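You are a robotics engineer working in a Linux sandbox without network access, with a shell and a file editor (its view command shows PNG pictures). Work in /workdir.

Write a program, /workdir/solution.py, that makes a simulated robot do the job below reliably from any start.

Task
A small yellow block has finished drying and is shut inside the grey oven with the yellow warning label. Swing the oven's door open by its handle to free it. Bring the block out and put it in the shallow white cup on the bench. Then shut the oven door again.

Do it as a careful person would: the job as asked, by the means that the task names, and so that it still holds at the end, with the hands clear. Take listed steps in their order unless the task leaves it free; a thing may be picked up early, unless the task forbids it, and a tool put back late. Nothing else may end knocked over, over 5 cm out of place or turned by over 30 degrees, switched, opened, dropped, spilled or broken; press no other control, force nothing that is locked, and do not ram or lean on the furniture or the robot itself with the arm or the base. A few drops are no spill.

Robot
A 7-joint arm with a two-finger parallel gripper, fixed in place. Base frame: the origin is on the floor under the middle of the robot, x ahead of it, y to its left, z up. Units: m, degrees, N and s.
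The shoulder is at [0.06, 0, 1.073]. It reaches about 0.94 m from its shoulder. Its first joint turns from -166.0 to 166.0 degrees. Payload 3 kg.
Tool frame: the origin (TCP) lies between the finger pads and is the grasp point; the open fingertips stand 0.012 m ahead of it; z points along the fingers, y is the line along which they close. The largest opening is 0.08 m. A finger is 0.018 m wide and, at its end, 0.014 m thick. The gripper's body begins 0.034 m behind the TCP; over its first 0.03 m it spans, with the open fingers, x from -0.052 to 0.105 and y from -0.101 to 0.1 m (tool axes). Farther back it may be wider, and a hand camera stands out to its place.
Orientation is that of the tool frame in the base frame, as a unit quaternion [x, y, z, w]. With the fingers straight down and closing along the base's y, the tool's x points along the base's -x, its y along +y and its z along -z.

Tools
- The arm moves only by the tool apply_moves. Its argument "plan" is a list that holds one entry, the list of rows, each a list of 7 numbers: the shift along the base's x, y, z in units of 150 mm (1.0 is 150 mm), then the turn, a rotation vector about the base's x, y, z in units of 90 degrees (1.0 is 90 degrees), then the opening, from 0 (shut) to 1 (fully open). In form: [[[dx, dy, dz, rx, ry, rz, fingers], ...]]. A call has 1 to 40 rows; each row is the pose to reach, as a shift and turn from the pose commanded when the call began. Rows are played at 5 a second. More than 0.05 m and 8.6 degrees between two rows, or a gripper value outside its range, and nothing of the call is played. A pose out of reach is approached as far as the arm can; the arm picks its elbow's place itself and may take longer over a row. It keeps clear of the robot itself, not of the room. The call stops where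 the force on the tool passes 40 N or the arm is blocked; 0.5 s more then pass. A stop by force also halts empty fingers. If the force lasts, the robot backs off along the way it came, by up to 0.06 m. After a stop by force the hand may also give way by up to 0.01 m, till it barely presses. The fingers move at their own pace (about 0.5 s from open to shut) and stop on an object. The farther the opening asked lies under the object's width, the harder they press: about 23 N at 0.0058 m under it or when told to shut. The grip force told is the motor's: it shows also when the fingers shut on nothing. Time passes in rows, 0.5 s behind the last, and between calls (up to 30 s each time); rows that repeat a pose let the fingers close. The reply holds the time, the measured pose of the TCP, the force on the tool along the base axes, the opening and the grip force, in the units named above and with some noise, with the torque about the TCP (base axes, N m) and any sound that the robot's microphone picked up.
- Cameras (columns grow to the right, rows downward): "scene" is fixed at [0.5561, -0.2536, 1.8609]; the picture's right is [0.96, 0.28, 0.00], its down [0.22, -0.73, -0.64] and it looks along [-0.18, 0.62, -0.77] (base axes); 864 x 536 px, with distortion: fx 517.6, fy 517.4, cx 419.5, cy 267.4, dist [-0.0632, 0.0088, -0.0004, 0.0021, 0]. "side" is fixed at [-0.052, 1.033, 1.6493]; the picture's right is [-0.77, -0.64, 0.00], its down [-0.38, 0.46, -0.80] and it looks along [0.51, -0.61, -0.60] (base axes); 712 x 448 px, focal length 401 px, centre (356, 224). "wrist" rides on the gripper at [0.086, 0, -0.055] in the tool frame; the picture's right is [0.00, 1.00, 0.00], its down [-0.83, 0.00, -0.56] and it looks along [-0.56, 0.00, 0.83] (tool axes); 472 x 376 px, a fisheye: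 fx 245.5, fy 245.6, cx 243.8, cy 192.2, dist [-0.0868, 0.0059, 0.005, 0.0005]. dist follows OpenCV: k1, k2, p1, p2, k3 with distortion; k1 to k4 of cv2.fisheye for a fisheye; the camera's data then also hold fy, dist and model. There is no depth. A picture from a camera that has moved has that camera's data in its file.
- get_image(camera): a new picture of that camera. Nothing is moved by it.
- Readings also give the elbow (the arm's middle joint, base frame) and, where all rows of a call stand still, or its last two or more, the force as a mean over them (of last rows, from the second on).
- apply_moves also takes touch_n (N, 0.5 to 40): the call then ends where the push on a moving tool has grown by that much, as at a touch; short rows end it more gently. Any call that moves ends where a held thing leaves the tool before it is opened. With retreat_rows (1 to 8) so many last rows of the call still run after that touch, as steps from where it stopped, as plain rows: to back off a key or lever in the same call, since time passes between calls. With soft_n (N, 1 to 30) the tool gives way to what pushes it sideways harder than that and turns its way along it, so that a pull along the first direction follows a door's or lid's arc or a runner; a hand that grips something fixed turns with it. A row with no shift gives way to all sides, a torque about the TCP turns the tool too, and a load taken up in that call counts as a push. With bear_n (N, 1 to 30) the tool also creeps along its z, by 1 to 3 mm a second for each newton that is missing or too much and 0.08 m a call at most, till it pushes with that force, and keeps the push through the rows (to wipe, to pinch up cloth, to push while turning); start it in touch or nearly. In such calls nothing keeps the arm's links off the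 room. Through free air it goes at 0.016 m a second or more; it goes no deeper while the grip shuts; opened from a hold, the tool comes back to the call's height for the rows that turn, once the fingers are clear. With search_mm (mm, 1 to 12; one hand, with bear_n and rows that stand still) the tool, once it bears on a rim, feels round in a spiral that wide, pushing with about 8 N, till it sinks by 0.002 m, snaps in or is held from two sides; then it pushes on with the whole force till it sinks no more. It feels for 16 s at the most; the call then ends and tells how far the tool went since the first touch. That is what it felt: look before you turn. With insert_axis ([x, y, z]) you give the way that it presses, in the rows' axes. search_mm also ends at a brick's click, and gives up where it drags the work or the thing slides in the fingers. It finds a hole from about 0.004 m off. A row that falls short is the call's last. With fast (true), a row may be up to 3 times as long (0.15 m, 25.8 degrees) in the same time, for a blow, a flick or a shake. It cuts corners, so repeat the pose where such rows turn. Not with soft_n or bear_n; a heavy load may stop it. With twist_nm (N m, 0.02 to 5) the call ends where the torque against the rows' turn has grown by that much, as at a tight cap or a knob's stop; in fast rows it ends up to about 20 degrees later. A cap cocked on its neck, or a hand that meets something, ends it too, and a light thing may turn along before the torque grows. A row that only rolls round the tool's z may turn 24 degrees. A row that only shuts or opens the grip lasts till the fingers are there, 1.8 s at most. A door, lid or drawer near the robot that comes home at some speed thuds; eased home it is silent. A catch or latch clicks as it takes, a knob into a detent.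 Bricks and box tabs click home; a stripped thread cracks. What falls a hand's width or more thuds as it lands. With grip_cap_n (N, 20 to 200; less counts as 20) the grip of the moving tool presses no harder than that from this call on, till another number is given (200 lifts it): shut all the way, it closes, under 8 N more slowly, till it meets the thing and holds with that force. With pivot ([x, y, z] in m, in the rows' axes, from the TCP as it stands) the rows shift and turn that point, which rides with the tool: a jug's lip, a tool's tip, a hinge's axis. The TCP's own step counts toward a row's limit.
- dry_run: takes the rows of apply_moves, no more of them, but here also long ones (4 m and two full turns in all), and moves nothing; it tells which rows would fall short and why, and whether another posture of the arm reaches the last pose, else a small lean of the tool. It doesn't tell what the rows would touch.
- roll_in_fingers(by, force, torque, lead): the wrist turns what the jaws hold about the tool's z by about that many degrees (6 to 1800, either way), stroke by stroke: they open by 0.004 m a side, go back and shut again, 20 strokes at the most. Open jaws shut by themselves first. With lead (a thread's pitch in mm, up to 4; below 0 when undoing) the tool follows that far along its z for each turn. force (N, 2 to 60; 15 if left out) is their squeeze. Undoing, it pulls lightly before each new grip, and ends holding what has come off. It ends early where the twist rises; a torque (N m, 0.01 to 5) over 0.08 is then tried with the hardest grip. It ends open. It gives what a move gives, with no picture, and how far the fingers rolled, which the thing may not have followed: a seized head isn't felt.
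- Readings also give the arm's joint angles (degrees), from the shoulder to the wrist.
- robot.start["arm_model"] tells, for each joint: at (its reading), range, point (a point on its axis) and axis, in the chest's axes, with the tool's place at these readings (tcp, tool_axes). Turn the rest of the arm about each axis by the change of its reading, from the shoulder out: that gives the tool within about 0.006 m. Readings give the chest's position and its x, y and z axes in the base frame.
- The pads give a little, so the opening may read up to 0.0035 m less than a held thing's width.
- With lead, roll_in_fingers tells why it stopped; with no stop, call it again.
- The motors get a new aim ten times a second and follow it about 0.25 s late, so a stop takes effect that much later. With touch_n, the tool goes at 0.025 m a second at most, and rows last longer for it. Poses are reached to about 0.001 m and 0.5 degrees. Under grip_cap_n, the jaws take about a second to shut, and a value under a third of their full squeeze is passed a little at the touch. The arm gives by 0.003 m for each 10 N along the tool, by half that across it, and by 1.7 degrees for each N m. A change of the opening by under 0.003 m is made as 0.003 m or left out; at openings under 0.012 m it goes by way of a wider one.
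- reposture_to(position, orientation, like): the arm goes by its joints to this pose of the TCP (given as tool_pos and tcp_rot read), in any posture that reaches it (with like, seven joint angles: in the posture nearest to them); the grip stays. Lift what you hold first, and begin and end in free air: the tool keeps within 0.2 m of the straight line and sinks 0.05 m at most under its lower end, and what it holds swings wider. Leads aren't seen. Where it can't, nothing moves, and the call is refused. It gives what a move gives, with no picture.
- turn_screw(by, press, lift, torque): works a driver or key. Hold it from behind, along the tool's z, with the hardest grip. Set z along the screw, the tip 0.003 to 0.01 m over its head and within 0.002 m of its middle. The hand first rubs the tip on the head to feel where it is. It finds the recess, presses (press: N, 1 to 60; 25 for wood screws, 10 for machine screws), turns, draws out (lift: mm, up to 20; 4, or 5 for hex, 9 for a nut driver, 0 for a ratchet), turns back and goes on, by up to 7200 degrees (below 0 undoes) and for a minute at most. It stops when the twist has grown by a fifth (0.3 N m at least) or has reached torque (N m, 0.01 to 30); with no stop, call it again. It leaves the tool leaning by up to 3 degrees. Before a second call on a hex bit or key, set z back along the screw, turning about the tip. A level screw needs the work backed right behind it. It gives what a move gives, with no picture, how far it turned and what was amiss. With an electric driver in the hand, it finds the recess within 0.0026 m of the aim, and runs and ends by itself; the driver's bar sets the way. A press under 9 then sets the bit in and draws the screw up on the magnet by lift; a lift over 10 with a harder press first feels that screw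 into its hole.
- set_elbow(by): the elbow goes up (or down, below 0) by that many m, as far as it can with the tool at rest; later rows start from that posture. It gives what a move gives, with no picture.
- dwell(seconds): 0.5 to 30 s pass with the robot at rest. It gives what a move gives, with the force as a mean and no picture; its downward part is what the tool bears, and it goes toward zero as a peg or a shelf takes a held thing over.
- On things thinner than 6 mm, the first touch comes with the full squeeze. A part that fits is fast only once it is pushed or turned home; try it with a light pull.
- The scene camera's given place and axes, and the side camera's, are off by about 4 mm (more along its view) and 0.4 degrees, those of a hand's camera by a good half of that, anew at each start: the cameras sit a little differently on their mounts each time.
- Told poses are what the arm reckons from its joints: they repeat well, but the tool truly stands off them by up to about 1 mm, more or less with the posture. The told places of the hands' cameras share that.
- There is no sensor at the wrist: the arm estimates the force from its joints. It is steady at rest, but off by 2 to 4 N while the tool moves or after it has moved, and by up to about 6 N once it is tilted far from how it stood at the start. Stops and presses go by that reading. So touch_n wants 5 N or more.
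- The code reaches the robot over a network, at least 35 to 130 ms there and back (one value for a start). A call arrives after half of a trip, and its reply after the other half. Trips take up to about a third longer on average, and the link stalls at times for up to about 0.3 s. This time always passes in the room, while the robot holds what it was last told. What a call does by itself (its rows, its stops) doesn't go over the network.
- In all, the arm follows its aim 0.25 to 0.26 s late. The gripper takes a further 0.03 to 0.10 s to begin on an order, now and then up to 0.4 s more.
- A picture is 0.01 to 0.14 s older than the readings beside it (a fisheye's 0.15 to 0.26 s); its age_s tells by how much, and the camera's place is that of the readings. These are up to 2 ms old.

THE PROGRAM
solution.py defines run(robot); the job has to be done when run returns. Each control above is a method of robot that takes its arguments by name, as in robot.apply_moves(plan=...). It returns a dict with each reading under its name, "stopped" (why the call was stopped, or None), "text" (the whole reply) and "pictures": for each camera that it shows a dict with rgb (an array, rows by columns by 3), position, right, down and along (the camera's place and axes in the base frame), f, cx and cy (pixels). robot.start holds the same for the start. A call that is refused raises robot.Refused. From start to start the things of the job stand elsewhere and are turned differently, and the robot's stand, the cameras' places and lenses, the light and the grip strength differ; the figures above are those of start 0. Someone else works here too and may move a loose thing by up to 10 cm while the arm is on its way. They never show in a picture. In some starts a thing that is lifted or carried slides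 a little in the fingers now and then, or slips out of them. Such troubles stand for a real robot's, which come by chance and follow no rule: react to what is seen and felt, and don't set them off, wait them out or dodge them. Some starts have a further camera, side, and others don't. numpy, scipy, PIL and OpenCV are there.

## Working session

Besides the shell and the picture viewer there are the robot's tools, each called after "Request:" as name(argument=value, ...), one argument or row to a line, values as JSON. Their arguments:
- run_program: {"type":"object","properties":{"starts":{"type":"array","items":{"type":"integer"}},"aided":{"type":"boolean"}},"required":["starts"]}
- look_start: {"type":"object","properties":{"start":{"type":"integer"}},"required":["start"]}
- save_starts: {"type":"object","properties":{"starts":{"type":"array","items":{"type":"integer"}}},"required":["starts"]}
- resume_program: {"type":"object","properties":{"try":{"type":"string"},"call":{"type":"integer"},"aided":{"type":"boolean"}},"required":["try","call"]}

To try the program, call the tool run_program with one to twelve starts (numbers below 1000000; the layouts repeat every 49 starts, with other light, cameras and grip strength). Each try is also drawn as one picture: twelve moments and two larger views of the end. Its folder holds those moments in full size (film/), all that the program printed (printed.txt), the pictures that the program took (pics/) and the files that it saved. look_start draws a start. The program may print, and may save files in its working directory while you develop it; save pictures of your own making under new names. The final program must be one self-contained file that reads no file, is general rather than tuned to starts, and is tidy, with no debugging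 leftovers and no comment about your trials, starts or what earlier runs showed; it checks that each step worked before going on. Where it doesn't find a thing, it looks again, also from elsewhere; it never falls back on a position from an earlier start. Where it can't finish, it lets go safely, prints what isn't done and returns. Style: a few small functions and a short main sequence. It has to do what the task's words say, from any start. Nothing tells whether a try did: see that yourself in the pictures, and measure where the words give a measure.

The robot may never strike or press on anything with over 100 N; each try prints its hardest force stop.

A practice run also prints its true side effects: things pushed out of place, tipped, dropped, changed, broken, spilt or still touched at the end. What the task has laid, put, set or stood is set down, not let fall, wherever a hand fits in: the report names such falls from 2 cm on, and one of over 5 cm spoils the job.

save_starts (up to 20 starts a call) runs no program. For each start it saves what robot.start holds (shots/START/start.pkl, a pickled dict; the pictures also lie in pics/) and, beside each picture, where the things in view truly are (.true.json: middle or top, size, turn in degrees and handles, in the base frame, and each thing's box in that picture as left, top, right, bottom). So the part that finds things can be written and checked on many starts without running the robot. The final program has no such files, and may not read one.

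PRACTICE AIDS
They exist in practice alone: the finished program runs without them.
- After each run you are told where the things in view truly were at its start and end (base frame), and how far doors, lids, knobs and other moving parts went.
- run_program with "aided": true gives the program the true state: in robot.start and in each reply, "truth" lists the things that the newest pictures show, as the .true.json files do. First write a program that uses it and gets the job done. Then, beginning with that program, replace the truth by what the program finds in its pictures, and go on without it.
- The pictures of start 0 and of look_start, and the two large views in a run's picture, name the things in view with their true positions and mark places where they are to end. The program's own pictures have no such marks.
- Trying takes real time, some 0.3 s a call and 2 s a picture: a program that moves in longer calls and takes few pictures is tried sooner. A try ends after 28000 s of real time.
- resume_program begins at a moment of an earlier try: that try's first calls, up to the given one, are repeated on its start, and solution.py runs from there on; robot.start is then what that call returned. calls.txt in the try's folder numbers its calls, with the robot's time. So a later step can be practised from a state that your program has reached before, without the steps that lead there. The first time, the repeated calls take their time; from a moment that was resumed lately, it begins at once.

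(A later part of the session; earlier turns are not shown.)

```bash
cd /workdir && cat src/*.py | cmp - solution.py && echo same; ls runs/078_start435 runs/078_start435/film; ls runs/078_start435/pics | head -80; head -c 6000 runs/078_start435/calls.txt
```

```text
same
runs/078_start435:
calls.txt
film
film.png
pics
printed.txt
solution.py

runs/078_start435/film:
00_0s.png
01_25s.png
02_62s.png
03_87s.png
04_130s.png
05_169s.png
06_239s.png
07_297s.png
08_413s.png
09_512s.png
10_671s.png
11_714s.png
000_scene.json
000_scene.png
000_side.json
000_side.png
000_wrist.json
000_wrist.png
005_wrist.json
005_wrist.png
010_wrist.json
010_wrist.png
015_wrist.json
015_wrist.png
045_wrist.json
045_wrist.png
052_wrist.json
052_wrist.png
057_wrist.json
057_wrist.png
078_wrist.json
078_wrist.png
083_wrist.json
083_wrist.png
088_wrist.json
088_wrist.png
092_wrist.json
092_wrist.png
097_wrist.json
097_wrist.png
102_wrist.json
102_wrist.png
106_wrist.json
106_wrist.png
113_wrist.json
113_wrist.png
118_wrist.json
118_wrist.png
123_wrist.json
123_wrist.png
127_wrist.json
127_wrist.png
132_wrist.json
132_wrist.png
138_wrist.json
138_wrist.png
142_wrist.json
142_wrist.png
147_wrist.json
147_wrist.png
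151_wrist.json
151_wrist.png
156_wrist.json
156_wrist.png
160_wrist.json
160_wrist.png
165_wrist.json
165_wrist.png
170_wrist.json
170_wrist.png
175_wrist.json
175_wrist.png
183_wrist.json
183_wrist.png
187_wrist.json
187_wrist.png
192_wrist.json
192_wrist.png
196_wrist.json
196_wrist.png
200_wrist.json
200_wrist.png
206_wrist.json
206_wrist.png
210_wrist.json
210_wrist.png
216_wrist.json
216_wrist.png
221_wrist.json
221_wrist.png
225_wrist.json
225_wrist.png
1 3.2 s reposture_to
2 4.2 s reposture_to
3 5.3 s reposture_to
4 5.4 s get_image
5 8.6 s reposture_to
6 10.0 s reposture_to
7 11.4 s reposture_to
8 11.5 s get_image
9 15.2 s reposture_to
10 17.1 s reposture_to
11 19.0 s reposture_to
12 19.1 s get_image
13 24.6 s apply_moves
14 28.0 s reposture_to
15 30.0 s reposture_to
16 32.0 s reposture_to
17 33.2 s apply_moves
18 35.0 s apply_moves
19 36.4 s apply_moves
20 38.6 s apply_moves
21 40.9 s apply_moves
22 43.1 s apply_moves
23 46.0 s apply_moves
24 48.2 s apply_moves
25 50.4 s apply_moves
26 52.6 s apply_moves
27 55.5 s apply_moves
28 57.7 s apply_moves
29 59.9 s apply_moves
30 61.5 s apply_moves
31 64.4 s reposture_to
32 65.4 s reposture_to
33 66.6 s reposture_to
34 66.7 s get_image
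35 70.2 s reposture_to
36 71.5 s reposture_to
37 72.8 s reposture_to
38 74.1 s reposture_to
39 75.4 s reposture_to
40 75.5 s get_image
41 78.8 s reposture_to
42 79.8 s reposture_to
43 81.2 s reposture_to
44 81.3 s get_image
45 87.3 s apply_moves
46 90.3 s reposture_to
47 91.9 s reposture_to
48 93.4 s reposture_to
49 102.4 s apply_moves
50 104.1 s apply_moves
51 104.9 s apply_moves
52 108.1 s apply_moves
53 108.8 s apply_moves
54 109.7 s apply_moves
55 111.4 s apply_moves
56 112.9 s apply_moves
57 116.9 s reposture_to
58 118.7 s reposture_to
59 120.1 s reposture_to
60 120.2 s get_image
61 123.2 s reposture_to
62 124.1 s reposture_to
63 125.3 s reposture_to
64 125.4 s get_image
65 128.3 s reposture_to
66 129.1 s reposture_to
67 130.1 s reposture_to
68 130.2 s get_image
69 134.0 s reposture_to
70 135.0 s reposture_to
71 135.9 s reposture_to
72 136.0 s get_image
73 139.1 s reposture_to
74 140.3 s reposture_to
75 142.2 s reposture_to
76 142.3 s get_image
77 145.3 s reposture_to
78 147.3 s reposture_to
79 148.6 s reposture_to
80 148.6 s get_image
81 152.1 s reposture_to
82 153.2 s reposture_to
83 154.3 s reposture_to
84 154.4 s get_image
85 157.7 s reposture_to
86 159.1 s reposture_to
87 161.2 s reposture_to
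88 162.6 s reposture_to
89 164.9 s reposture_to
90 165.0 s get_image
91 168.6 s reposture_to
92 170.8 s reposture_to
93 172.3 s reposture_to
94 172.4 s get_image
95 175.6 s reposture_to
96 177.3 s reposture_to
97 179.1 s reposture_to
98 179.2 s get_image
99 182.3 s reposture_to
100 183.5 s reposture_to
101 185.4 s reposture_to
102 185.6 s get_image
103 189.2 s reposture_to
104 190.3 s reposture_to
105 191.3 s reposture_to
106 191.5 s get_image
107 194.6 s reposture_to
108 196.5 s reposture_to
109 198.2 s reposture_to
110 199.8 s reposture_to
111 199.9 s get_image
112 203.1 s reposture_to
113 204.0 s reposture_to
114 205.1 s reposture_to
115 205.2 s get_image
116 209.5 s reposture_to
117 211.9 s reposture_to
118 214.2 s reposture_to
119 214.2 s get_image
120 218.5 s reposture_to
121 220.8 s reposture_to
122 222.5 s reposture_to
123 222.6 s get_image
124 225.7 s reposture_to
125 226.7 s reposture_to
126 228.0 s reposture_to
127 228.3 s get_image
128 232.1 s reposture_to
129 234.1 s reposture_to
130 235.4 s reposture_to
131 235.5 s get_image
132 238.7 s reposture_to
133 240.5 s reposture_to
134 241.7 s reposture_to
135 241.8 s get_image
136 245.4 s reposture_to
137 246.9 s reposture_to
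138 248.2 s reposture_to
139 249.4 s reposture_to
140 249.5 s get_image
141 252.4 s reposture_to
142 253.3 s reposture_to
143 254.3 s reposture_to
144 254.3 s get_image
145 258.4 s reposture_to
146 259.7 s reposture_to
147 261.1 s reposture_to
148 262.4 s reposture_to
149 264.5 s reposture_to
150 265.9 s reposture_to
151 266.0 s get_image
152 269.3 s reposture_to
153 271.4 s reposture_to
154 273.1 s reposture_to
155 273.2 s get_image
156 277.1 s reposture_to
157 278.2 s reposture_to
158 280.1 s reposture_to
159 280.1 s get_image
160 283.2 s reposture_to
161 285.2 s reposture_to
162 286.4 s reposture_to
163 286.4 s get_image
164 289.5 s reposture_to
165 291.3 s reposture_to
166 292.4 s reposture_to
167 292.5 s get_image
168 296.8 s reposture_to
169 298.2 s reposture_to
170 299.4 s reposture_to
171 300.8 s reposture_to
172 300.9 s get_image
173 303.9 s reposture_to
174 304.8 s reposture_to
175 305.9 s reposture_to
176 306.0 s get_image
177 310.2 s reposture_to
178 311.4 s reposture_to
179 313.7 s reposture_to
180 315.4 s reposture_to
181 315.5 s get_image
182 319.1 s reposture_to
183 320.4 s reposture_to
184 321.6 s reposture_to
185 322.9 s reposture_to
186 323.0 s get_image
187 326.7 s reposture_to
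188 328.4 s reposture_to
189 329.6 s reposture_to
190 329.7 s get_image
191 332.7 s reposture_to
192 333.9 s reposture_to
193 335.0 s reposture_to
194 335.1 s get_image
195 338.3 s reposture_to
196 339.5 s reposture_to
197 340.7 s reposture_to
198 340.8 s get_image
199 344.0 s reposture_to
200 345.2 s reposture_to
201 346.8 s reposture_to
202 348.2 s reposture_to
203 348.4 s get_image
204 351.1 s reposture_to
205 352.0 s reposture_to
206 353.0 s reposture_to
207 353.1 s get_image
208 356.4 s reposture_to
209 357.9 s reposture_to
210 359.6 s reposture_to
211 361.7 s reposture_to
212 363.9 s reposture_to
213 366.1 s reposture_to
214 366.2 s get_image
215 369.9 s reposture_to
216 371.5 s reposture_to
217 373.6 s reposture_to
218 374.9 s reposture_to
219 375.0 s get_image
220 378.7 s reposture_to
221 380.4 s reposture_to
222 382.3 s reposture_to
223 382.4 s get_image
224 385.3 s reposture_to
225 387.2 s reposture_to
226 388.5 s reposture_to
227 388.6 s get_image
228 391.6 s reposture_to
229 393.4 s reposture_to
230 394.7 s reposture_to
231 394.8 s get_image
232 398.9 s reposture_to
233 400.4 s reposture_to
234 402.4 s reposture_to
235 403.6 s reposture_to
236 403.8 s get_image
237 406.6 s reposture_to
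238 407.6 s reposture_to
239 409.2 s reposture_to
240 409.3 s get_image
241 413.2 s reposture_to
242 414.5 s reposture_to
243 416.2 s reposture_to
244 418.2 s reposture_to
245 419.6 s reposture_to
246 419.8 s get_image
247 423.7 s reposture_to
248 425.3 s reposture_to
249 427.0 s reposture_to
250 427.1 s get_image
251 429.8 s reposture_to
252 430.8 s reposture_to
253 431.9 s reposture_to
254 432.0 
```

View /workdir/runs/078_start435/film.png

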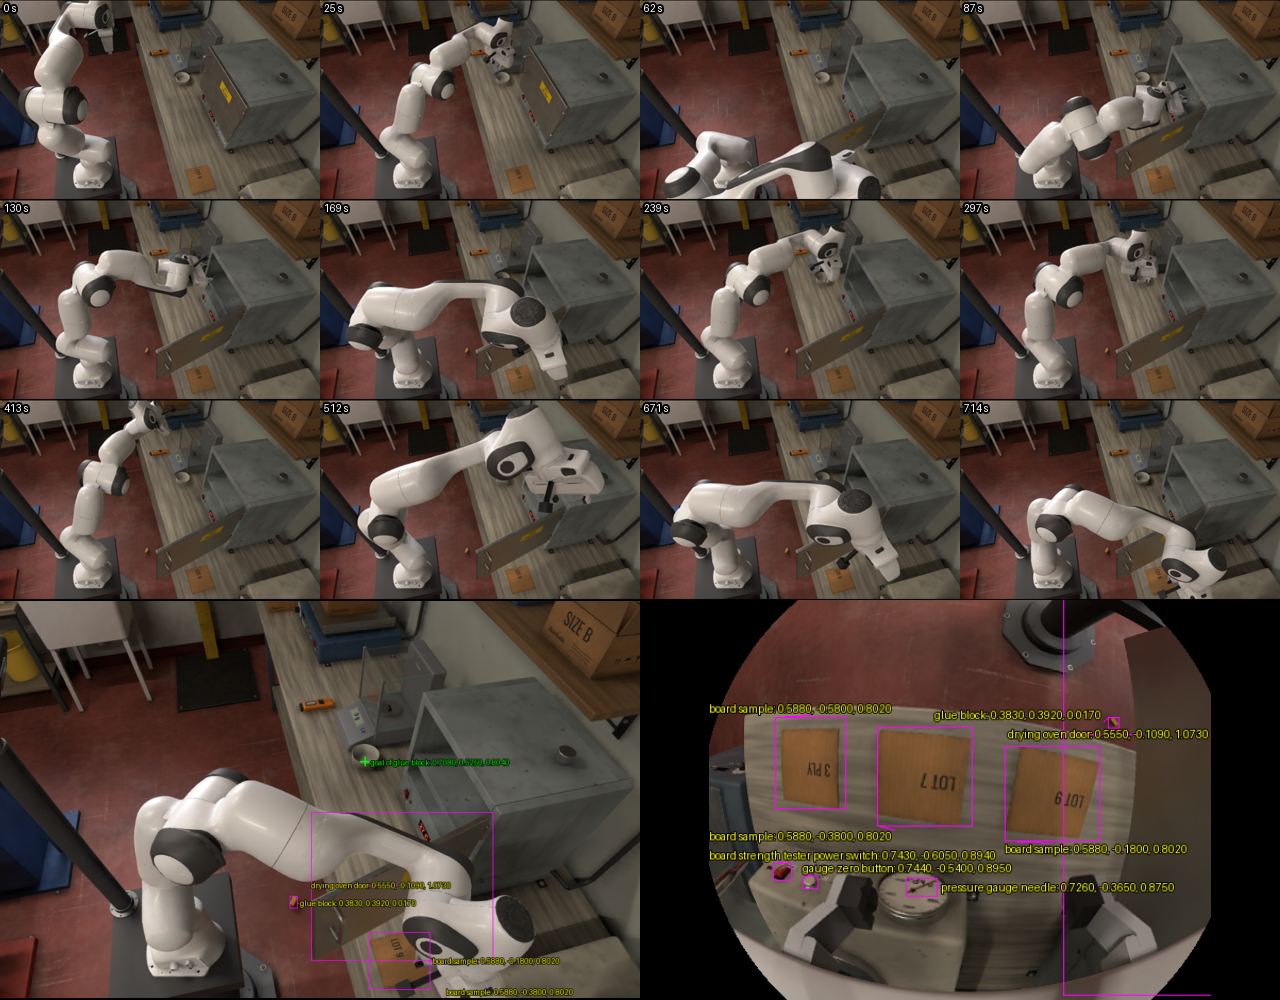

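```bash
cd /workdir && sed -n 420,760p solution.py
```

```text
                   + ((pitch - CAMERA_PITCH) / 50) ** 2
                   + sum(((v - np.mean(r)) / np.ptp(r)) ** 2 for v, r in ((heading, headings), (slope, slopes))))
        line = target - np.linspace(0.05, distance, 16).T[..., None] * sight[:, None]
        hidden = np.maximum(0.02 - model.room(np.moveaxis(line, -1, 0), model.door).min(1), 0)
        return pose[:, None], dislike + (hidden > 0) * (FORBIDDEN + 1000 * hidden)
    pitches = (8, 16) if model.loaded() else (8, 40)
    return Task("a place to look from", [(-1, 1), distances, headings, slopes, pitches, (-20, 20)], draw)


def door_task(start, ends):
    """Take the handle with the door at start, swing it to an angle within ends, and back off."""
    def draw(end, height, *attitude):
        share = np.linspace(0, 1, 17)
        blend = np.array([(1 - share) ** 2, 2 * share * (1 - share), share ** 2])
        tilt, askew = np.array(attitude[:3]).T @ blend, np.array(attitude[3:]).T @ blend
        angle = start + (end - start)[:, None] * share
        bar = turned(turn(Z, angle), columns(HANDLE_X, HANDLE_Y, height[:, None]))
        arc = pose_at(bar, angle + askew, tilt, 0, angle, 0.04)
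        paths = np.concatenate([backed_off(arc[:, :1], 0.07), backed_off(arc[:, :1], 0.03), arc,
                                backed_off(arc[:, -1:], 0.03), backed_off(arc[:, -1:], 0.07)], 1)
        twisting = np.ptp(tilt, axis=1) ** 2 + np.ptp(askew, axis=1) ** 2
        return paths, (max(ends) - end) / 25 + twisting / 60 ** 2 + ((askew / 45) ** 2).mean(1)
    return Task("swing the door", [ends, (1.11, 1.178)] + [(15, 80)] * 3 + [(-55, 55)] * 3, draw)


def pick_task(model, block):
    """Come from outside, stand ready, straddle the block, lift it a little and go out again."""
    def draw(side, askew, tilt, roll, rise, swerve, height):
        side = np.round(side)
        yaw = block.yaw + 90 * side + askew
        grip = pose_at(block.middle + columns(0, 0, block.size[Z] / 2 - height), yaw, tilt, 180 * np.round(roll),
                       model.door, np.minimum(block_width(block, yaw) + 0.034, FULL_OPENING))
        outside = shifted(grip, turned(turn(Z, yaw) @ turn(Y, rise), [-0.055, 0, 0]))
        away = shifted(outside, turned(turn(Z, yaw + swerve) @ turn(Y, rise), [-0.055, 0, 0]))
        paths = through([away, outside, grip, shifted(grip, [0, 0, 0.01]), outside, away], [2, 2, 1, 2, 2])
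        unfit = (tilt / 40) ** 2 if block.floor == SHELF_Z else ((tilt - CUP_TILT) / 8) ** 2 + 2 * np.round(roll)
        return paths, (1.5 * (side % 2) + (askew / 10) ** 2 + unfit + (90 - rise) / 90
                       + (swerve / 60) ** 2 + ((height - 0.004) / 0.004) ** 2)
    bounds = [(-2.5, 2.5), (-20, 20), (0, 60), (-0.49, 1.49), (8, 90), (-50, 50), (0.002, 0.012)]
    return Task("take the block", bounds, draw)


def block_width(block, yaw):
    """The block's width between fingers that are turned to about that yaw."""
    return np.where(np.round((yaw - block.yaw) / 90) % 2, block.size[X], block.size[Y])


def put_task(model, held, places, floor):
    """Lower the held block to a floor, or as near to it as can be, within ranges of x and y."""
    def draw(x, y, yaw, lean, short):
        pose = pose_at(np.zeros(3), yaw, held.grip[TILT] + lean, held.grip[ROLL], model.door, held.grip[GAP])
        points = held.corners @ tool_axes(pose).swapaxes(1, 2)
        spot = columns(x, y, floor + 0.002 + short)
        pose = shifted(pose, spot - np.c_[points.mean(1)[:, :2], points[..., Z].min(1)])
        dislike = (lean / 8) ** 2 + short / 0.004
        if floor == BENCH_Z:
            dislike = dislike + (np.maximum(0.12 - model.spare_bench(spot), 0) / 0.04) ** 2 + ((x + 0.1) / 0.05) ** 2
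        return through([shifted(pose, [0, 0, 0.08]), pose], [4]), dislike
    return Task("set the block down", [*places, (-180, 180), (-15, 25), (0, 0.025)], draw)


def fingertip(pose):
    """From the TCP to the lowest point of the fingertips; of a level edge, to its middle."""
    axes = tool_axes(pose)
    sides = np.sign(np.round(-axes[..., Z, :2], 9))
    return turned(axes, columns(0.009 * sides[..., X], (pose[..., GAP] / 2 + 0.014) * sides[..., Y], 0.012))


def held_card(pinch, ahead, up):
    """A point of the pinched card in the tool's frame."""
    return turned(turn(Y, pinch.skew), columns(up - pinch.inset, 0, ahead - pinch.depth))


def card_outline(pinch):
    """Points round the pinched card, without its lowest 5 mm, which are meant to touch."""
    return [held_card(pinch, ahead, max(up, 0.005))
            for ahead, up in itertools.product(np.linspace(0, CARD_SIDE, 5), repeat=2)
            if {ahead, up} & {0, CARD_SIDE}]


def stroke_task(model, block, tip, tilts, gaps, droop):
    """Bring a tip over the block, lower it onto the block and draw it toward the oven's mouth.

    A tip that may droop first dips, so that the shelf sets it right, and passes high over the block.
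    """
    way = np.array([0.065, np.clip(block.middle[Y], 0.17, 0.25), block.middle[Z]]) - block.middle
    way[X] = min(way[X], 0)
    dip = block.size[Z] + 0.007 if droop else 0

    def draw(yaw, tilt, roll, gap, along, across, share, early, lift):
        roll = 180 + roll + np.copysign(5, roll)  # a corner takes the block along; a level edge slips
        pose = pose_at(np.zeros(3), yaw, tilt, roll, model.door, gap)
        pitched = pose_at(np.zeros(3), yaw, tilt + np.degrees(lift / 0.17), roll, model.door, gap)
        offset = turned(turn(Z, block.yaw), columns(along, across, 0) * block.size + [0, 0, block.size[Z] / 2])
        press = shifted(pose, block.middle + offset - tip(pose))
        high = shifted(pitched, block.middle + offset - tip(pitched) + columns(0, 0, 0.006 + lift))
        end = shifted(press, share[:, None] * way)
        over_press, over_end = shifted(press, [0, 0, 0.006]), shifted(end, [0, 0, 0.006])
        outside = shifted(over_end, columns(-0.03 - over_end[:, X] - tip(pose)[:, X], 0, dip / 3))
        before = np.minimum(early / max(np.linalg.norm(way), 0.06), 1)[:, None] * way
        corners = [outside, over_end, shifted(over_press, before), shifted(over_press, before - [0, 0, dip]),
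                   shifted(high, before), high, over_press, press, end]
        dislike = (3 * (1 - share) + (np.minimum(offset[:, X] - 0.003, 0) / 0.009) ** 2
                   + (along / 0.35) ** 2 + (across / 0.3) ** 2 + 5 * early + ((droop - lift) / 0.01) ** 2)
        return through(corners, [3, 3, 1, 2, 3, 1, 1, 5]), dislike
    bounds = [(-45, 45), tilts, (-25, 25), gaps, (-0.38, 0.38), (-0.3, 0.3), (0.3, 1), (0.06, 0.2), (0, droop)]
    return Task("draw the block forward", bounds, draw)


def rake_task(model, block, pinch):
    """A stroke with the far, lower corner of a card."""
    def tip(pose):
        return turned(tool_axes(pose), held_card(pinch, CARD_SIDE, 0))
    return stroke_task(model, block, tip, (55, 86 - pinch.skew), (CARD_THICKNESS,) * 2, 0.02)


def slide_task(model, touch, top, start, end):
    """Feel for a top, then trail the fingertips from one spot to another at about that height."""
    heading = np.degrees(np.arctan2(start[Y] - end[Y], start[X] - end[X]))
    spots = np.array([top, top, top, start, start, end, end]) + columns(0, 0, [0.07, 0.004, 0.01, 0.01, 0, 0, 0.07])

    def draw(tilt, cant, skew, flip):
        pose = pose_at(np.zeros(3), heading + skew, tilt, cant + 180 * np.round(flip), model.door, touch.gap)
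        paths = np.stack([shifted(pose, spot - fingertip(pose)) for spot in spots], 1)
        return paths, (tilt / 30) ** 2 + (skew / 45) ** 2
    return Task("slide a thing along the bench", [touch.tilts, touch.cants, touch.skews, (-0.49, 1.49)], draw)


def pinch_task(model, card, pinch, sides):
    """Pinch a card by a corner that stands out over the edge, with the hand level, and lift it over the bench."""
    def draw(side):
        side = np.where(side > 0, 1, -1)
        yaw = card[2] - side * (pinch.skew + 90 * (side * card[2] > SQUARE))
        pose = pose_at(np.zeros(3), yaw, 90, 90 * side, model.door, 0.03)
        middle = np.r_[card[:2], BENCH_Z + CARD_THICKNESS / 2]
        pose = shifted(pose, middle - turned(tool_axes(pose), held_card(pinch, CARD_SIDE / 2, CARD_SIDE / 2)))
        corners = [backed_off(pose, 0.06), pose, shifted(pose, [0, 0, 0.12]), shifted(pose, [0.1, 0, 0.13])]
        return through(corners, [2, 2, 1]), 0.0 * side
    return Task("take the card", [sides], draw)


def swivel_task(model, card, angles):
    """Pinch a card by a corner that stands out over the edge, and turn it toward one of these angles."""
    def draw(choice, share, side, corner, skew):
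        angle = np.clip(angles, -90, 90)[choice.astype(int)]
        swing = card.yaw + np.copysign(45, corner)[:, None] + (share * angle)[:, None] * np.linspace(0, 1, 7)
        spots = turned(turn(Z, swing), [-0.07, 0, 0]) + [card.x, card.y, BENCH_Z + CARD_THICKNESS / 2]
        arc = pose_at(spots, swing + skew[:, None], 90, np.copysign(90, side)[:, None], model.door, 0.03)
        paths = [backed_off(arc[:, :1], 0.06), backed_off(arc[:, :1], 0.03), arc, backed_off(arc[:, -1:], 0.06)]
        return np.concatenate(paths, 1), (1 - share) * np.abs(angle) / 15 + (skew / 30) ** 2
    return Task("turn the card", [(0, len(angles) - 0.01), (0.1, 1), (-1, 1), (-1, 1), (-35, 35)], draw)


# ---------------------------------------------------------------- seeing

LABEL_COLOUR, CARD_COLOUR = (34, 65, 0.52), (20, 42, 0.44)  # least and most hue, least saturation
BLOCK_COLOUR, PURE_BLOCK_COLOUR = (28, 60, 0.50), (33, 60, 0.65)  # the second leaves cardboard out
BENCH_COLOUR = np.array([1.11, 1.0, 0.82])
COMPASS = turn(Z, np.arange(0, 360, 15))[:, :2, X].T
SIGNS = np.array(list(itertools.product((-1, 1), repeat=3)))
LABEL = LABEL_MIDDLE + SIGNS[:4] * LABEL_HALF
CARD = SIGNS[::2] * [CARD_SIDE / 2, CARD_SIDE / 2, 0] + [0, 0, BENCH_Z + CARD_THICKNESS]


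def unit(vectors):
    return vectors / np.linalg.norm(vectors, axis=-1, keepdims=True)


def placed(points, frame):
    """Points of a frame, given by its x, y and yaw, in the frame in which that one stands."""
    return points @ turn(Z, frame[2]).T + np.r_[frame[:2], 0]


class View:
    """A picture, with its camera's place and axes reckoned in the given frame."""

    def __init__(self, picture, frame, tint=1.0):
        heading = turn(Z, frame[2])
        self.rgb = np.asarray(picture["rgb"], np.float32) * np.float32(tint)
        self.eye = (picture["position"] - np.r_[frame[:2], 0]) @ heading
        self.axes = np.array([picture["right"], picture["down"], picture["along"]]) @ heading
        self.focal = np.array([picture["f"], picture.get("fy", picture["f"])])
        self.centre = np.array([picture["cx"], picture["cy"]])
        self.fisheye = picture.get("model") == "fisheye"
        self.lens = np.array(picture.get("dist", np.zeros(5)), float)

    def bent(self, flat):
        """What the lens makes of the points of a pinhole picture."""
        k, (x, y) = self.lens, np.moveaxis(flat, -1, 0)
        square = x * x + y * y + 1e-12
        if self.fisheye:
            angle = np.arctan(np.sqrt(square))
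            return flat * (angle * np.polyval([*k[::-1], 1], angle ** 2) / np.sqrt(square))[..., None]
        return (flat * np.polyval([k[4], k[1], k[0], 1], square)[..., None] + columns(
            2 * k[2] * x * y + k[3] * (square + 2 * x * x), k[2] * (square + 2 * y * y) + 2 * k[3] * x * y))

    def sample(self, image, points):
        """The image's values at a grid of points, and zero where they are out of sight."""
        local = (points - self.eye) @ self.axes.T
        pixels = self.bent(local[..., :2] / np.maximum(local[..., 2:], 1e-6)) * self.focal + self.centre
        pixels[unit(local)[..., 2] < 0.5] = -9
        return cv2.remap(image, pixels.astype(np.float32), None, cv2.INTER_LINEAR)

    def rays(self, pixels):
        bent = (pixels - self.centre) / self.focal
        flat = bent
        for _ in range(40):
            flat = flat + bent - self.bent(flat)
        return unit(np.c_[flat, np.ones(len(flat))] @ self.axes)

    def patches(self, colour):
        """The patches of a colour."""
        fine = cv2.resize(cv2.GaussianBlur(self.rgb, (0, 0), 0.7), None, fx=3, fy=3)
        hue, saturation, value = cv2.split(cv2.cvtColor(fine, cv2.COLOR_RGB2HSV))
        mask = (hue > colour[0]) & (hue < colour[1]) & (saturation > colour[2]) & (value > 8)
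        mask = cv2.morphologyEx(mask.astype(np.uint8), cv2.MORPH_OPEN, np.ones((5, 5)))
        outlines = cv2.findContours(mask, cv2.RETR_EXTERNAL, cv2.CHAIN_APPROX_NONE)[0]
        return [Patch(self, self.rays((outline[::2, 0] - 1) / 3)) for outline in outlines
                if cv2.contourArea(outline) > 400]


class Patch:
    """A patch of colour, known by the rays to its outline."""

    def __init__(self, view, rays):
        self.view, self.rays, self.sight = view, rays, unit(rays.mean(0))
        self.across = np.linalg.svd(self.sight[None])[2][1:]
        self.outline = self.flat(rays)
        self.extent = (self.outline @ COMPASS).max(0)
        self.radius = self.extent.max()
        self.tolerance = 0.7 + 0.04 * self.radius  # in pixels

    def flat(self, offsets):
        """Pixels in a picture that is taken straight toward the patch."""
        return self.view.focal[0] * offsets @ self.across.T / np.maximum(offsets @ self.sight, 1e-3)[:, None]

    def place(self, height):
        """Where the patch lies, if it lies at that height."""
        return self.view.eye + self.sight * max((height - self.view.eye[Z]) / self.sight[Z], 0)

    def overhang(self, corners):
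        """By how many pixels a body with these corners stands out over the patch on each side."""
        return (self.flat(corners - self.view.eye) @ COMPASS).max(0) - self.extent

    def misfit(self, corners):
        """By how many pixels each point of the outline lies outside a body with these corners."""
        seen = self.flat(corners - self.view.eye)
        hull = seen[cv2.convexHull(seen.astype(np.float32), returnPoints=False)[:, 0]]
        outward = unit(np.roll(hull, -1, 0) - hull) @ [[0, -1], [1, 0]]
        return (self.outline @ outward.T - (hull * outward).sum(1)).max(1)


def fit(patches, corners, frame):
    """The x, y and yaw near frame at which a body best fills the patches, and the misfit left."""
    def misfits(numbers):
        body, halo = placed(corners, numbers), numbers[3]
        return np.concatenate([np.r_[patch.misfit(body) - halo, patch.overhang(body) + halo] for patch in patches]
                              + [[halo - 1] * 4])
    found = least_squares(misfits, [*frame, 1], x_scale=[0.001, 0.001, 1, 1], loss="soft_l1", f_scale=0.5, max_nfev=25)
    return found.x[:3], np.abs(found.fun).mean() / np.mean([patch.tolerance for patch in patches])


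def match(patch, corners, yaws):
    """Fit a body to a patch, beginning with the best of these yaws. A good misfit is below 1."""
    middle = corners.mean(0)
    frames = [np.r_[(patch.place(middle[Z]) - turn(Z, yaw) @ middle)[:2], yaw] for yaw in yaws]
    errors = [np.abs(patch.overhang(placed(corners, frame))).mean() for frame in frames]
    if min(errors) > 5 * patch.tolerance:
        return frames[0], np.inf
    return fit([patch], corners, frames[np.argmin(errors)])


def block_at(place, yaw, size, floor):
    return Block(np.r_[place[:2], floor + size[Z] / 2], yaw, np.array(size), floor)


def block_corners(size, floor):
    """The corners of the block, with its rounded edges taken as bevels."""
    halves = np.array(size) / 2 - BLOCK_BEVEL * (1 - np.eye(3))
    return (SIGNS[:, None] * halves).reshape(-1, 3) + [0, 0, floor + size[Z] / 2]


def bench_tint(view, spot):
    """The gains that would give the bench near a spot its own colour in this picture."""
    strip = columns(*np.meshgrid(np.linspace(-0.25, -0.05, 20), spot[Y] + np.linspace(-0.2, 0.2, 40)), BENCH_Z)
    colours = view.sample(view.rgb, strip).reshape(-1, 3)
    colours = colours[colours[:, 1] > 30]
    return BENCH_COLOUR / np.median(colours / colours[:, 1:2], axis=0) if len(colours) > 50 else 1.0


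def spot_oven(views):
    """The oven's frame, from a yellow label that has the red display and switch below it."""
    around = columns(0, *np.mgrid[-0.02:0.021:0.005, -0.02:0.021:0.005]).reshape(-1, 3)
    found = []
    for view in views:
        redness = (view.rgb[..., 0] - view.rgb[..., 1:].max(2)) / (view.rgb[..., 0] + 10)
        for patch in view.patches(LABEL_COLOUR):
            x, y, _ = patch.place(LABEL_MIDDLE[Z])
            if 0.3 < np.hypot(x, y) < 1.4:
                frame, misfit = match(patch, LABEL, np.degrees(np.arctan2(y, x)) + np.arange(-60, 61, 10))
                red = view.sample(redness, placed(RED_PARTS[:, None] + around, frame)).max(1)
                if misfit < 0.6 and red.min() > 0.5:
                    found.append((misfit - red.min(), frame))
    return min(found, key=lambda find: find[0])[1] if found else None


def spot_door(view):
    """The door's angle and the patch of its label, or None."""
    angles = np.arange(-6, 115, 0.2)
    found = []
    for patch in view.patches(LABEL_COLOUR):
        errors = [np.abs(patch.overhang(placed(LABEL, [0, 0, angle]))).mean() for angle in angles]
        if min(errors) < 0.5 * patch.radius and patch.radius > 20:
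            found.append((min(errors), angles[np.argmin(errors)], patch))
    return min(found, key=lambda find: find[0])[1:] if found else None


def roundness(view, grid, pitch):
    """For each point of a level grid, how well the picture's edges round it follow the cup's rim."""
    shade = view.sample(np.log(view.rgb.mean(2) + 10), grid)
    seen = cv2.erode((shade > 3).astype(np.uint8), np.ones((5, 5)))
    shade = cv2.GaussianBlur(shade, (0, 0), 0.002 / pitch)
    slope = (cv2.Sobel(shade, -1, 1, 0) + 1j * cv2.Sobel(shade, -1, 0, 1)) * seen / (8 * pitch)
    edges = slope ** 2 / (np.abs(slope) ** 2 + 15 ** 2)
    span = pitch * np.arange(-int(0.056 / pitch), int(0.056 / pitch) + 1)
    offset = span + 1j * span[:, None]
    band = np.exp(-((np.abs(offset) - CUP_RADIUS) / 0.002) ** 2)
    ring = band / band.sum() * np.exp(2j * np.angle(offset))
    return sum(cv2.filter2D(part(edges).astype(np.float32), -1, part(ring), borderType=cv2.BORDER_CONSTANT)
               for part in (np.real, np.imag))


def spot_cup(view, middle, reach):
    """The middle of the cup's rim, if it is seen on the bench within reach of a place."""
    pitch, least = (0.001, 0.46) if reach < 0.2 else (0.002, 0.58)
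    span = np.arange(-reach - 0.06, reach + 0.06, pitch)
    grid = columns(*np.meshgrid(middle[X] + span[np.abs(span) < 0.4], middle[Y] + span), CUP_RIM_Z)
    score = roundness(view, grid, pitch) * (bench_room(grid) > 0.025)
    return grid.reshape(-1, 3)[score.argmax()] if score.max() > least else None
```

```bash
cd /workdir && sed -n 760,1130p solution.py
```

```text
def yellow_in_cup(view, cup):
    """The area of bright yellow that is seen inside the cup."""
    x, y = np.mgrid[-0.05:0.05:0.001, -0.05:0.05:0.001]
    colours = view.sample(view.rgb, cup + columns(x, y, -0.015))
    hue, saturation, value = cv2.split(cv2.cvtColor(colours, cv2.COLOR_RGB2HSV))
    yellow = (hue > BLOCK_COLOUR[0]) & (hue < BLOCK_COLOUR[1]) & (saturation > BLOCK_COLOUR[2])
    return 1e-6 * np.sum(yellow & (value > 0.3 * value.max()) & (np.hypot(x, y) < CUP_RADIUS - 0.007))


def floor_under(patch, cup):
    """The height of the shelf or the bench, if a patch lies on one of them."""
    x, y, _ = patch.place(SHELF_Z + 0.0125)
    if 0.01 < x < 0.42 and 0.02 < y < 0.41 and patch.view.eye[X] < x:
        return SHELF_Z
    place = patch.place(BENCH_Z + 0.0125)
    return BENCH_Z if bench_room(place) > -0.01 and CUP_RADIUS < np.hypot(*(place - cup)[:2]) < 1 else None


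def block_fits(patches, cup, near, reach):
    """The blocks within reach of a place that would fill the patches, each with its doubt."""
    for patch in patches:
        floor = floor_under(patch, cup)
        for rank, size in enumerate(BLOCK_SIZES if floor else []):
            frame, misfit = match(patch, block_corners(size, floor), range(0, 180, 10))
            away = np.hypot(*(frame[:2] - near[:2]))
            if away < reach and misfit < (2.5 if floor == SHELF_Z else 1):  # the oven's shade frays the outline
                yield (misfit + 0.2) * (1.6 if rank else 1) + 3 * away, block_at(frame, frame[2], size, floor)


def spot_block(view, cup, near, reach):
    """The block, in the cup or else on the shelf or the bench within reach of a place, or None."""
    if 0.0007 < yellow_in_cup(view, cup) < 0.003:
        return block_at(cup, 0.0, BLOCK_SIZES[0], CUP_FLOOR_Z)
    found = (list(block_fits(view.patches(BLOCK_COLOUR), cup, near, reach))
             or list(block_fits(view.patches(PURE_BLOCK_COLOUR), cup, near, reach)))
    return min(found, key=lambda find: find[0])[1] if found else None


def shows_block(view, block):
    """Whether a view shows the block within a centimetre of where it is thought to lie."""
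    corners = placed(block_corners(block.size, block.floor), [*block.middle[:2], block.yaw])
    centimetre = 0.01 * view.focal[0] / np.linalg.norm(block.middle - view.eye)
    return any(np.abs(patch.overhang(corners)).max() < centimetre
               for colour in (BLOCK_COLOUR, PURE_BLOCK_COLOUR) for patch in view.patches(colour))


def ink(view, frame):
    """How dark the strokes are on that strip of a card which bears the print."""
    strip = columns(*np.mgrid[-0.012:0.018:0.0015, 0.012:0.05:0.0015], BENCH_Z + CARD_THICKNESS)
    shade = view.sample(view.rgb[..., 0], placed(strip, frame)) + 1
    return np.mean(1 - shade / cv2.morphologyEx(shade, cv2.MORPH_CLOSE, np.ones((7, 7))))


def spot_card(view, near, reach):
    """The borrowed cardboard sample, if it is seen within reach of a place."""
    for patch in view.patches(CARD_COLOUR):
        (x, y, yaw), misfit = match(patch, CARD, range(-45, 45, 10))
        on_bench = bench_room(np.array([x, y])) > 0 and y > NEXT_CARD[Y] + 0.1
        if misfit < 1 and on_bench and np.hypot(x - near[X], y - near[Y]) < reach:
            yaw = (yaw + 45) % 90 - 45
            inks = [ink(view, [x, y, yaw + 90 * quarters]) for quarters in range(4)]
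            return Card(x, y, yaw, np.argmax(inks) if max(inks) > 0.07 else None)
    return None


# ---------------------------------------------------------------- moving

class Arm:
    """The robot, driven by poses in the oven's frame."""

    def __init__(self, robot):
        self.robot = robot
        self.model = Model(np.add(robot.start["chest position"], SHOULDER))
        self.cameras = list(robot.start["pictures"])
        self.tint = 1.0
        self.gap, self.held = FULL_OPENING, None
        self.give = 0.0  # how much farther from the hinge the handle was last felt than it was seen
        self.card_home = self.cup_home = None  # where they belong, once they may have been moved
        self.note(robot.start)

    def note(self, reply):
        self.joints = np.array(reply["joint angles"], float)
        self.width, self.stopped = reply["gripper_width"], reply.get("stopped")
        self.force = reply["ft_force"] @ turn(Z, self.model.oven[2])
        self.aim = np.array(reply["tool_pos"]), Rotation.from_quat(reply["tcp_rot"])
        self.place = self.model.from_base(self.aim[0])

    def play(self, aims, bearing=False, **options):
        """Play one row for each aim. A hand that bears on something stands off its aim a little."""
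        place, axes = self.aim
        rows = [[*(p - place) / 0.15, *(a * axes.inv()).as_rotvec(degrees=True) / 90,
                 self.gap / FULL_OPENING] for p, a in aims]
        self.note(self.robot.apply_moves(plan=[np.array(rows).tolist()], **options))
        if bearing and not self.stopped:
            self.aim = aims[-1]

    def steer(self, places, all_axes, stride, **options):
        """Go through places and axes of the base frame in straight legs; tell whether it ended there."""
        aims = [self.aim]
        for place, axes in zip(places, all_axes):
            last_place, last_axes = aims[-1]
            swing = (Rotation.from_matrix(axes) * last_axes.inv()).as_rotvec()
            count = int(max(np.linalg.norm(place - last_place) / stride, np.linalg.norm(swing) / 0.1)) + 1
            aims += [(last_place + share * (place - last_place), Rotation.from_rotvec(share * swing) * last_axes)
                     for share in np.arange(1, count + 1) / count]
        for first in range(1, len(aims), 40):
            self.play(aims[first:first + 40], **options)
            if self.stopped:
                return False
        return True

    def go(self, path, stride=0.02, **options):
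        if not self.steer(*self.model.to_base(np.atleast_2d(path)), stride, **options):
            raise Trouble(f"the arm was stopped on its way: {self.stopped}")

    def nudge(self, shift, stride=0.01, **options):
        place, axes = self.aim
        return self.steer([place + turn(Z, self.model.oven[2]) @ shift], [axes.as_matrix()], stride, **options)

    def feel(self, shift, force=6):
        """Move gently by a shift till something is touched; tell whether it was."""
        return not self.nudge(shift, 0.002, touch_n=force)

    def back_off(self, distance):
        self.nudge(-distance * self.aim[1].as_matrix()[:, Z] @ turn(Z, self.model.oven[2]))

    def set_gap(self, gap, **options):
        self.gap = gap
        self.play([self.aim] * 3, **options)

    def hold(self, held):
        self.held, self.model.block, self.model.balls = held, None, cover(held.corners)

    def loaded(self):
        return self.held is not None and self.width > 0.015

    def release(self, gap):
        if gap != self.gap:
            self.set_gap(gap)
        self.held, self.model.balls = None, cover()

    def step_to(self, posture):
        """Go to a posture close by: by the joints or, if that is refused, in a straight line."""
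        places, axes = self.model.frames(posture)
        place, axes = placed(places[TOOL], self.model.oven), turn(Z, self.model.oven[2]) @ axes[TOOL]
        try:
            self.note(self.robot.reposture_to(position=place.tolist(), like=posture.tolist(),
                                              orientation=Rotation.from_matrix(axes).as_quat().tolist()))
        except self.robot.Refused:
            self.steer([place], [axes], 0.025)
        if self.stopped:
            raise Trouble(f"the arm was stopped on its way: {self.stopped}")

    def transfer(self, joints):
        """Go to a posture through free air, in short steps; plan anew if the elbow strays."""
        for leeway in (15, 15, 20, np.inf):
            corners = plan_transfer(self.model, self.joints, joints, max(self.gap, self.width))
            steps = [int(np.abs(b - a).max() / 35) + 1 for a, b in zip(corners, corners[1:])]
            for posture in through(corners, steps)[1:-1]:
                self.step_to(posture)
                if np.abs(self.joints - posture).max() > leeway:
                    break
            else:
                break
        self.step_to(joints)

    def begin(self, task, best=None):
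        """Bring the arm to the beginning of a task's path, and return that path."""
        missed = []
        for _ in range(3):
            best = best or plan(self.model, task, self.joints, shunned=missed)
            if best is None:
                raise Trouble(f"there is no clear way to {task.name}")
            if self.gap > 0 and best.path[0, GAP] != self.gap:
                self.set_gap(best.path[0, GAP])
            self.transfer(best.joints)
            if self.model.can_follow(self.joints, best.path):
                return best.path
            missed.append(best.joints)
            best = None
        raise Trouble(f"the arm does not take a posture to {task.name}")

    def view(self, camera="wrist"):
        picture = self.robot.get_image(camera=camera)["pictures"][camera]
        return View(picture, self.model.oven, self.tint if camera == "wrist" else 1.0)

    def look(self, target, distances, headings, slopes):
        """A view of a target from the wrist, if there is a place to take it from."""
        task = look_task(self.model, np.asarray(target), distances, headings, slopes)
        best = plan(self.model, task, self.joints, rounds=10, tries=2)
        if best:
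            self.begin(task, best)
        return self.view()


# ---------------------------------------------------------------- finding things

LOOKOUT_POSTURE = np.array([0, -40, 0, 115, 0, 80, -45])  # drawn in, with the camera facing outward
BENCH_SPOTS = [(-0.1, 0.5), (-0.15, 0.15), (0.05, 0.53), (-0.17, 0.85), (-0.17, -0.25)]


def look_down(arm, place, distance):
    return arm.look([*place[:2], BENCH_Z + 0.02], (distance, distance + 0.2), (-90, 90), (55, 90))


def look_into_oven(arm, place, distance):
    return arm.look([*place[:2], SHELF_Z + 0.015], (distance, distance + 0.3), (-35, 35), (15, 65))


def look_at_label(arm, heading):
    """The door's angle and the label's patch, seen from one side; None if it is not seen."""
    door = arm.model.door
    return spot_door(arm.look(placed(LABEL_MIDDLE, [0, 0, door]), (0.24, 0.4),
                              (door + heading - 20, door + heading + 20), (20, 55)))


def find_oven(arm):
    model = arm.model
    frame = spot_oven([View(picture, model.oven) for picture in arm.robot.start["pictures"].values()])
    for bearing in (0, 45, 90, -45, -90):
        if frame is None:
            arm.transfer(LOOKOUT_POSTURE + bearing * np.eye(7)[0])
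            frame = spot_oven([arm.view(camera) for camera in arm.cameras])
    if frame is None:
        raise Trouble("the oven's label is nowhere to be seen")
    model.oven, model.bench_boxes, model.door_boxes = frame, BENCH, DOOR
    sightings = filter(None, (look_at_label(arm, heading) for heading in (-32, 32, 0, -20, 20)))
    patches = [patch for _, patch in itertools.islice(sightings, 2)]
    better, misfit = fit(patches, LABEL, np.zeros(3)) if patches else (None, np.inf)
    if misfit > 1:
        raise Trouble("the oven's label cannot be made out from close by")
    model.oven = np.r_[placed(np.r_[better[:2], 0], frame)[:2], frame[2] + better[2]]


def find_door(arm):
    """Take the door's angle from its label, unless that agrees with where the hand left it open."""
    for heading in (-25, 0, 25):
        sighting = look_at_label(arm, heading)
        if sighting:
            if sighting[0] < 10 or abs(sighting[0] - arm.model.door) > 4:
                arm.model.door = max(sighting[0], 0.0)
            return
    raise Trouble("the door's label cannot be seen")


def find_cup(arm):
    for spot in BENCH_SPOTS:
        view = look_down(arm, spot, 0.36)
        cup = spot_cup(view, spot, 0.4)
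        if cup is not None:
            arm.model.cup, arm.tint = cup, arm.tint * bench_tint(view, spot)
            return
    raise Trouble("the cup is nowhere to be seen")


def find_block(arm):
    """Look closely where the block was last; failing that, search the oven and the bench for it."""
    model = arm.model
    searches = [(look_into_oven, (0.14, y), 0.3) for y in (0.21, 0.3)] + [(look_down, s, 0.36) for s in BENCH_SPOTS]
    for look, place, distance in [(None, None, None)] + searches:
        if look:
            model.block = spot_block(look(arm, place, distance), model.cup, place, 0.45)
        if model.block is None:
            continue
        if model.block.floor == SHELF_Z:
            view = look_into_oven(arm, model.block.middle, 0.16)
        else:
            view = look_down(arm, model.block.middle, 0.22)
            cup = spot_cup(view, model.cup, 0.12)
            model.cup = model.cup if cup is None else cup
        model.block = spot_block(view, model.cup, model.block.middle, 0.15)
        if model.block:
            return model.block
    raise Trouble("the block is nowhere to be seen")


def find_card(arm):
    """Look closely where the sample was last; failing that, search the bench for it."""
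    for spot in [None] + BENCH_SPOTS:
        card = spot_card(look_down(arm, spot, 0.36), spot, 0.4) if spot else arm.model.card
        card = card and spot_card(look_down(arm, card, 0.26), card, 0.15)
        if card:
            arm.model.card, arm.card_home = card, arm.card_home or card
            return card
    raise Trouble("the cardboard sample is nowhere to be seen")


# ---------------------------------------------------------------- the door

def pull_handle(arm, ends):
    """Swing the door by its handle. The hand yields along the door to what it feels."""
    def yielded(poses):
        return shifted(poses, arm.give * turn(Z, poses[..., DOOR_ANGLE])[..., Y])

    model = arm.model
    path = arm.begin(door_task(model.door, ends))
    arm.give = np.clip(arm.give, -0.008, 0.008)
    try:
        arm.go(yielded(path[1]))
        arm.go(yielded(path[2]), touch_n=12)
        arm.set_gap(0, bearing=True)
        for poses in np.split(path[3:19], 8):
            if abs(arm.width - HANDLE_WIDTH) > 0.004:
                raise Trouble("the handle is not in the fingers")
            arm.give += 0.0001 * arm.force @ turn(Z, model.door)[:, Y]
            arm.go(yielded(poses), 0.012, bearing=True)
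            model.door = poses[-1, DOOR_ANGLE]
        if model.door < 10:
            arm.feel([0.02, 0, 0], 8)
            model.door = 0.0
    finally:
        arm.set_gap(path[0, GAP])
        arm.back_off(0.07)


def swing_door(arm, ends, good):
    """Swing the door to an angle within ends, till it is seen to stand within the good range."""
    for _ in range(4):
        try:
            pull_handle(arm, ends)
        except Trouble as trouble:
            print("Trouble with the door:", trouble)
        find_door(arm)
        if good[0] <= arm.model.door <= good[1]:
            return
    raise Trouble(f"the door stays at {arm.model.door:.0f} degrees")


def open_door(arm):
    swing_door(arm, (80, 105), (75, 115))


def shut_door(arm):
    swing_door(arm, (1.5, 1.5), (0, 3))


# ---------------------------------------------------------------- sliding things on the bench

def slide(arm, task, best=None):
    path = arm.begin(task, best)
    try:
        arm.go(path[1], touch_n=12)
        arm.feel([0, 0, -0.008], 5)
        sunk = shifted(path[4:6], [0, 0, arm.place[Z] - path[1, Z] + 0.0015])
        arm.go(np.r_[path[2:4], sunk], 0.008, touch_n=20)
    finally:
        arm.nudge([0, 0, 0.07])


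def drag_block(arm, block):
    """Draw a block that the fingers cannot get round toward the free part of the bench."""
    top = block.middle + [0, 0, block.size[Z] / 2]
    ends = top + 0.06 * columns(*COMPASS, 0)
    slide(arm, slide_task(arm.model, DRAG, top, top, ends[arm.model.spare_bench(ends).argmax()]))


def slide_card(arm, card, axis, goal, leeway=0.008):
    """Push a card along X or Y to a goal, and tell how it lies then. With no room behind it, drag it."""
    model = arm.model
    for _ in range(8):
        if abs(goal - card[axis]) < leeway:
            return card
        top = np.array([card.x, card.y, BENCH_Z + CARD_THICKNESS])
        way = np.clip(goal - card[axis], -0.18, 0.18) * np.eye(3)[axis]
        start = top - unit(way) * (placed(CARD, [0, 0, card.yaw])[:, axis].max() + 0.015)
        task = slide_task(model, PUSH, top, start, top + way - unit(way) * CARD_SIDE / 2)
        best = plan(model, task, arm.joints)
        if best is None:
            way = np.clip(way, -0.07, 0.07)
            task = slide_task(model, DRAG, top, top, top + way)
```

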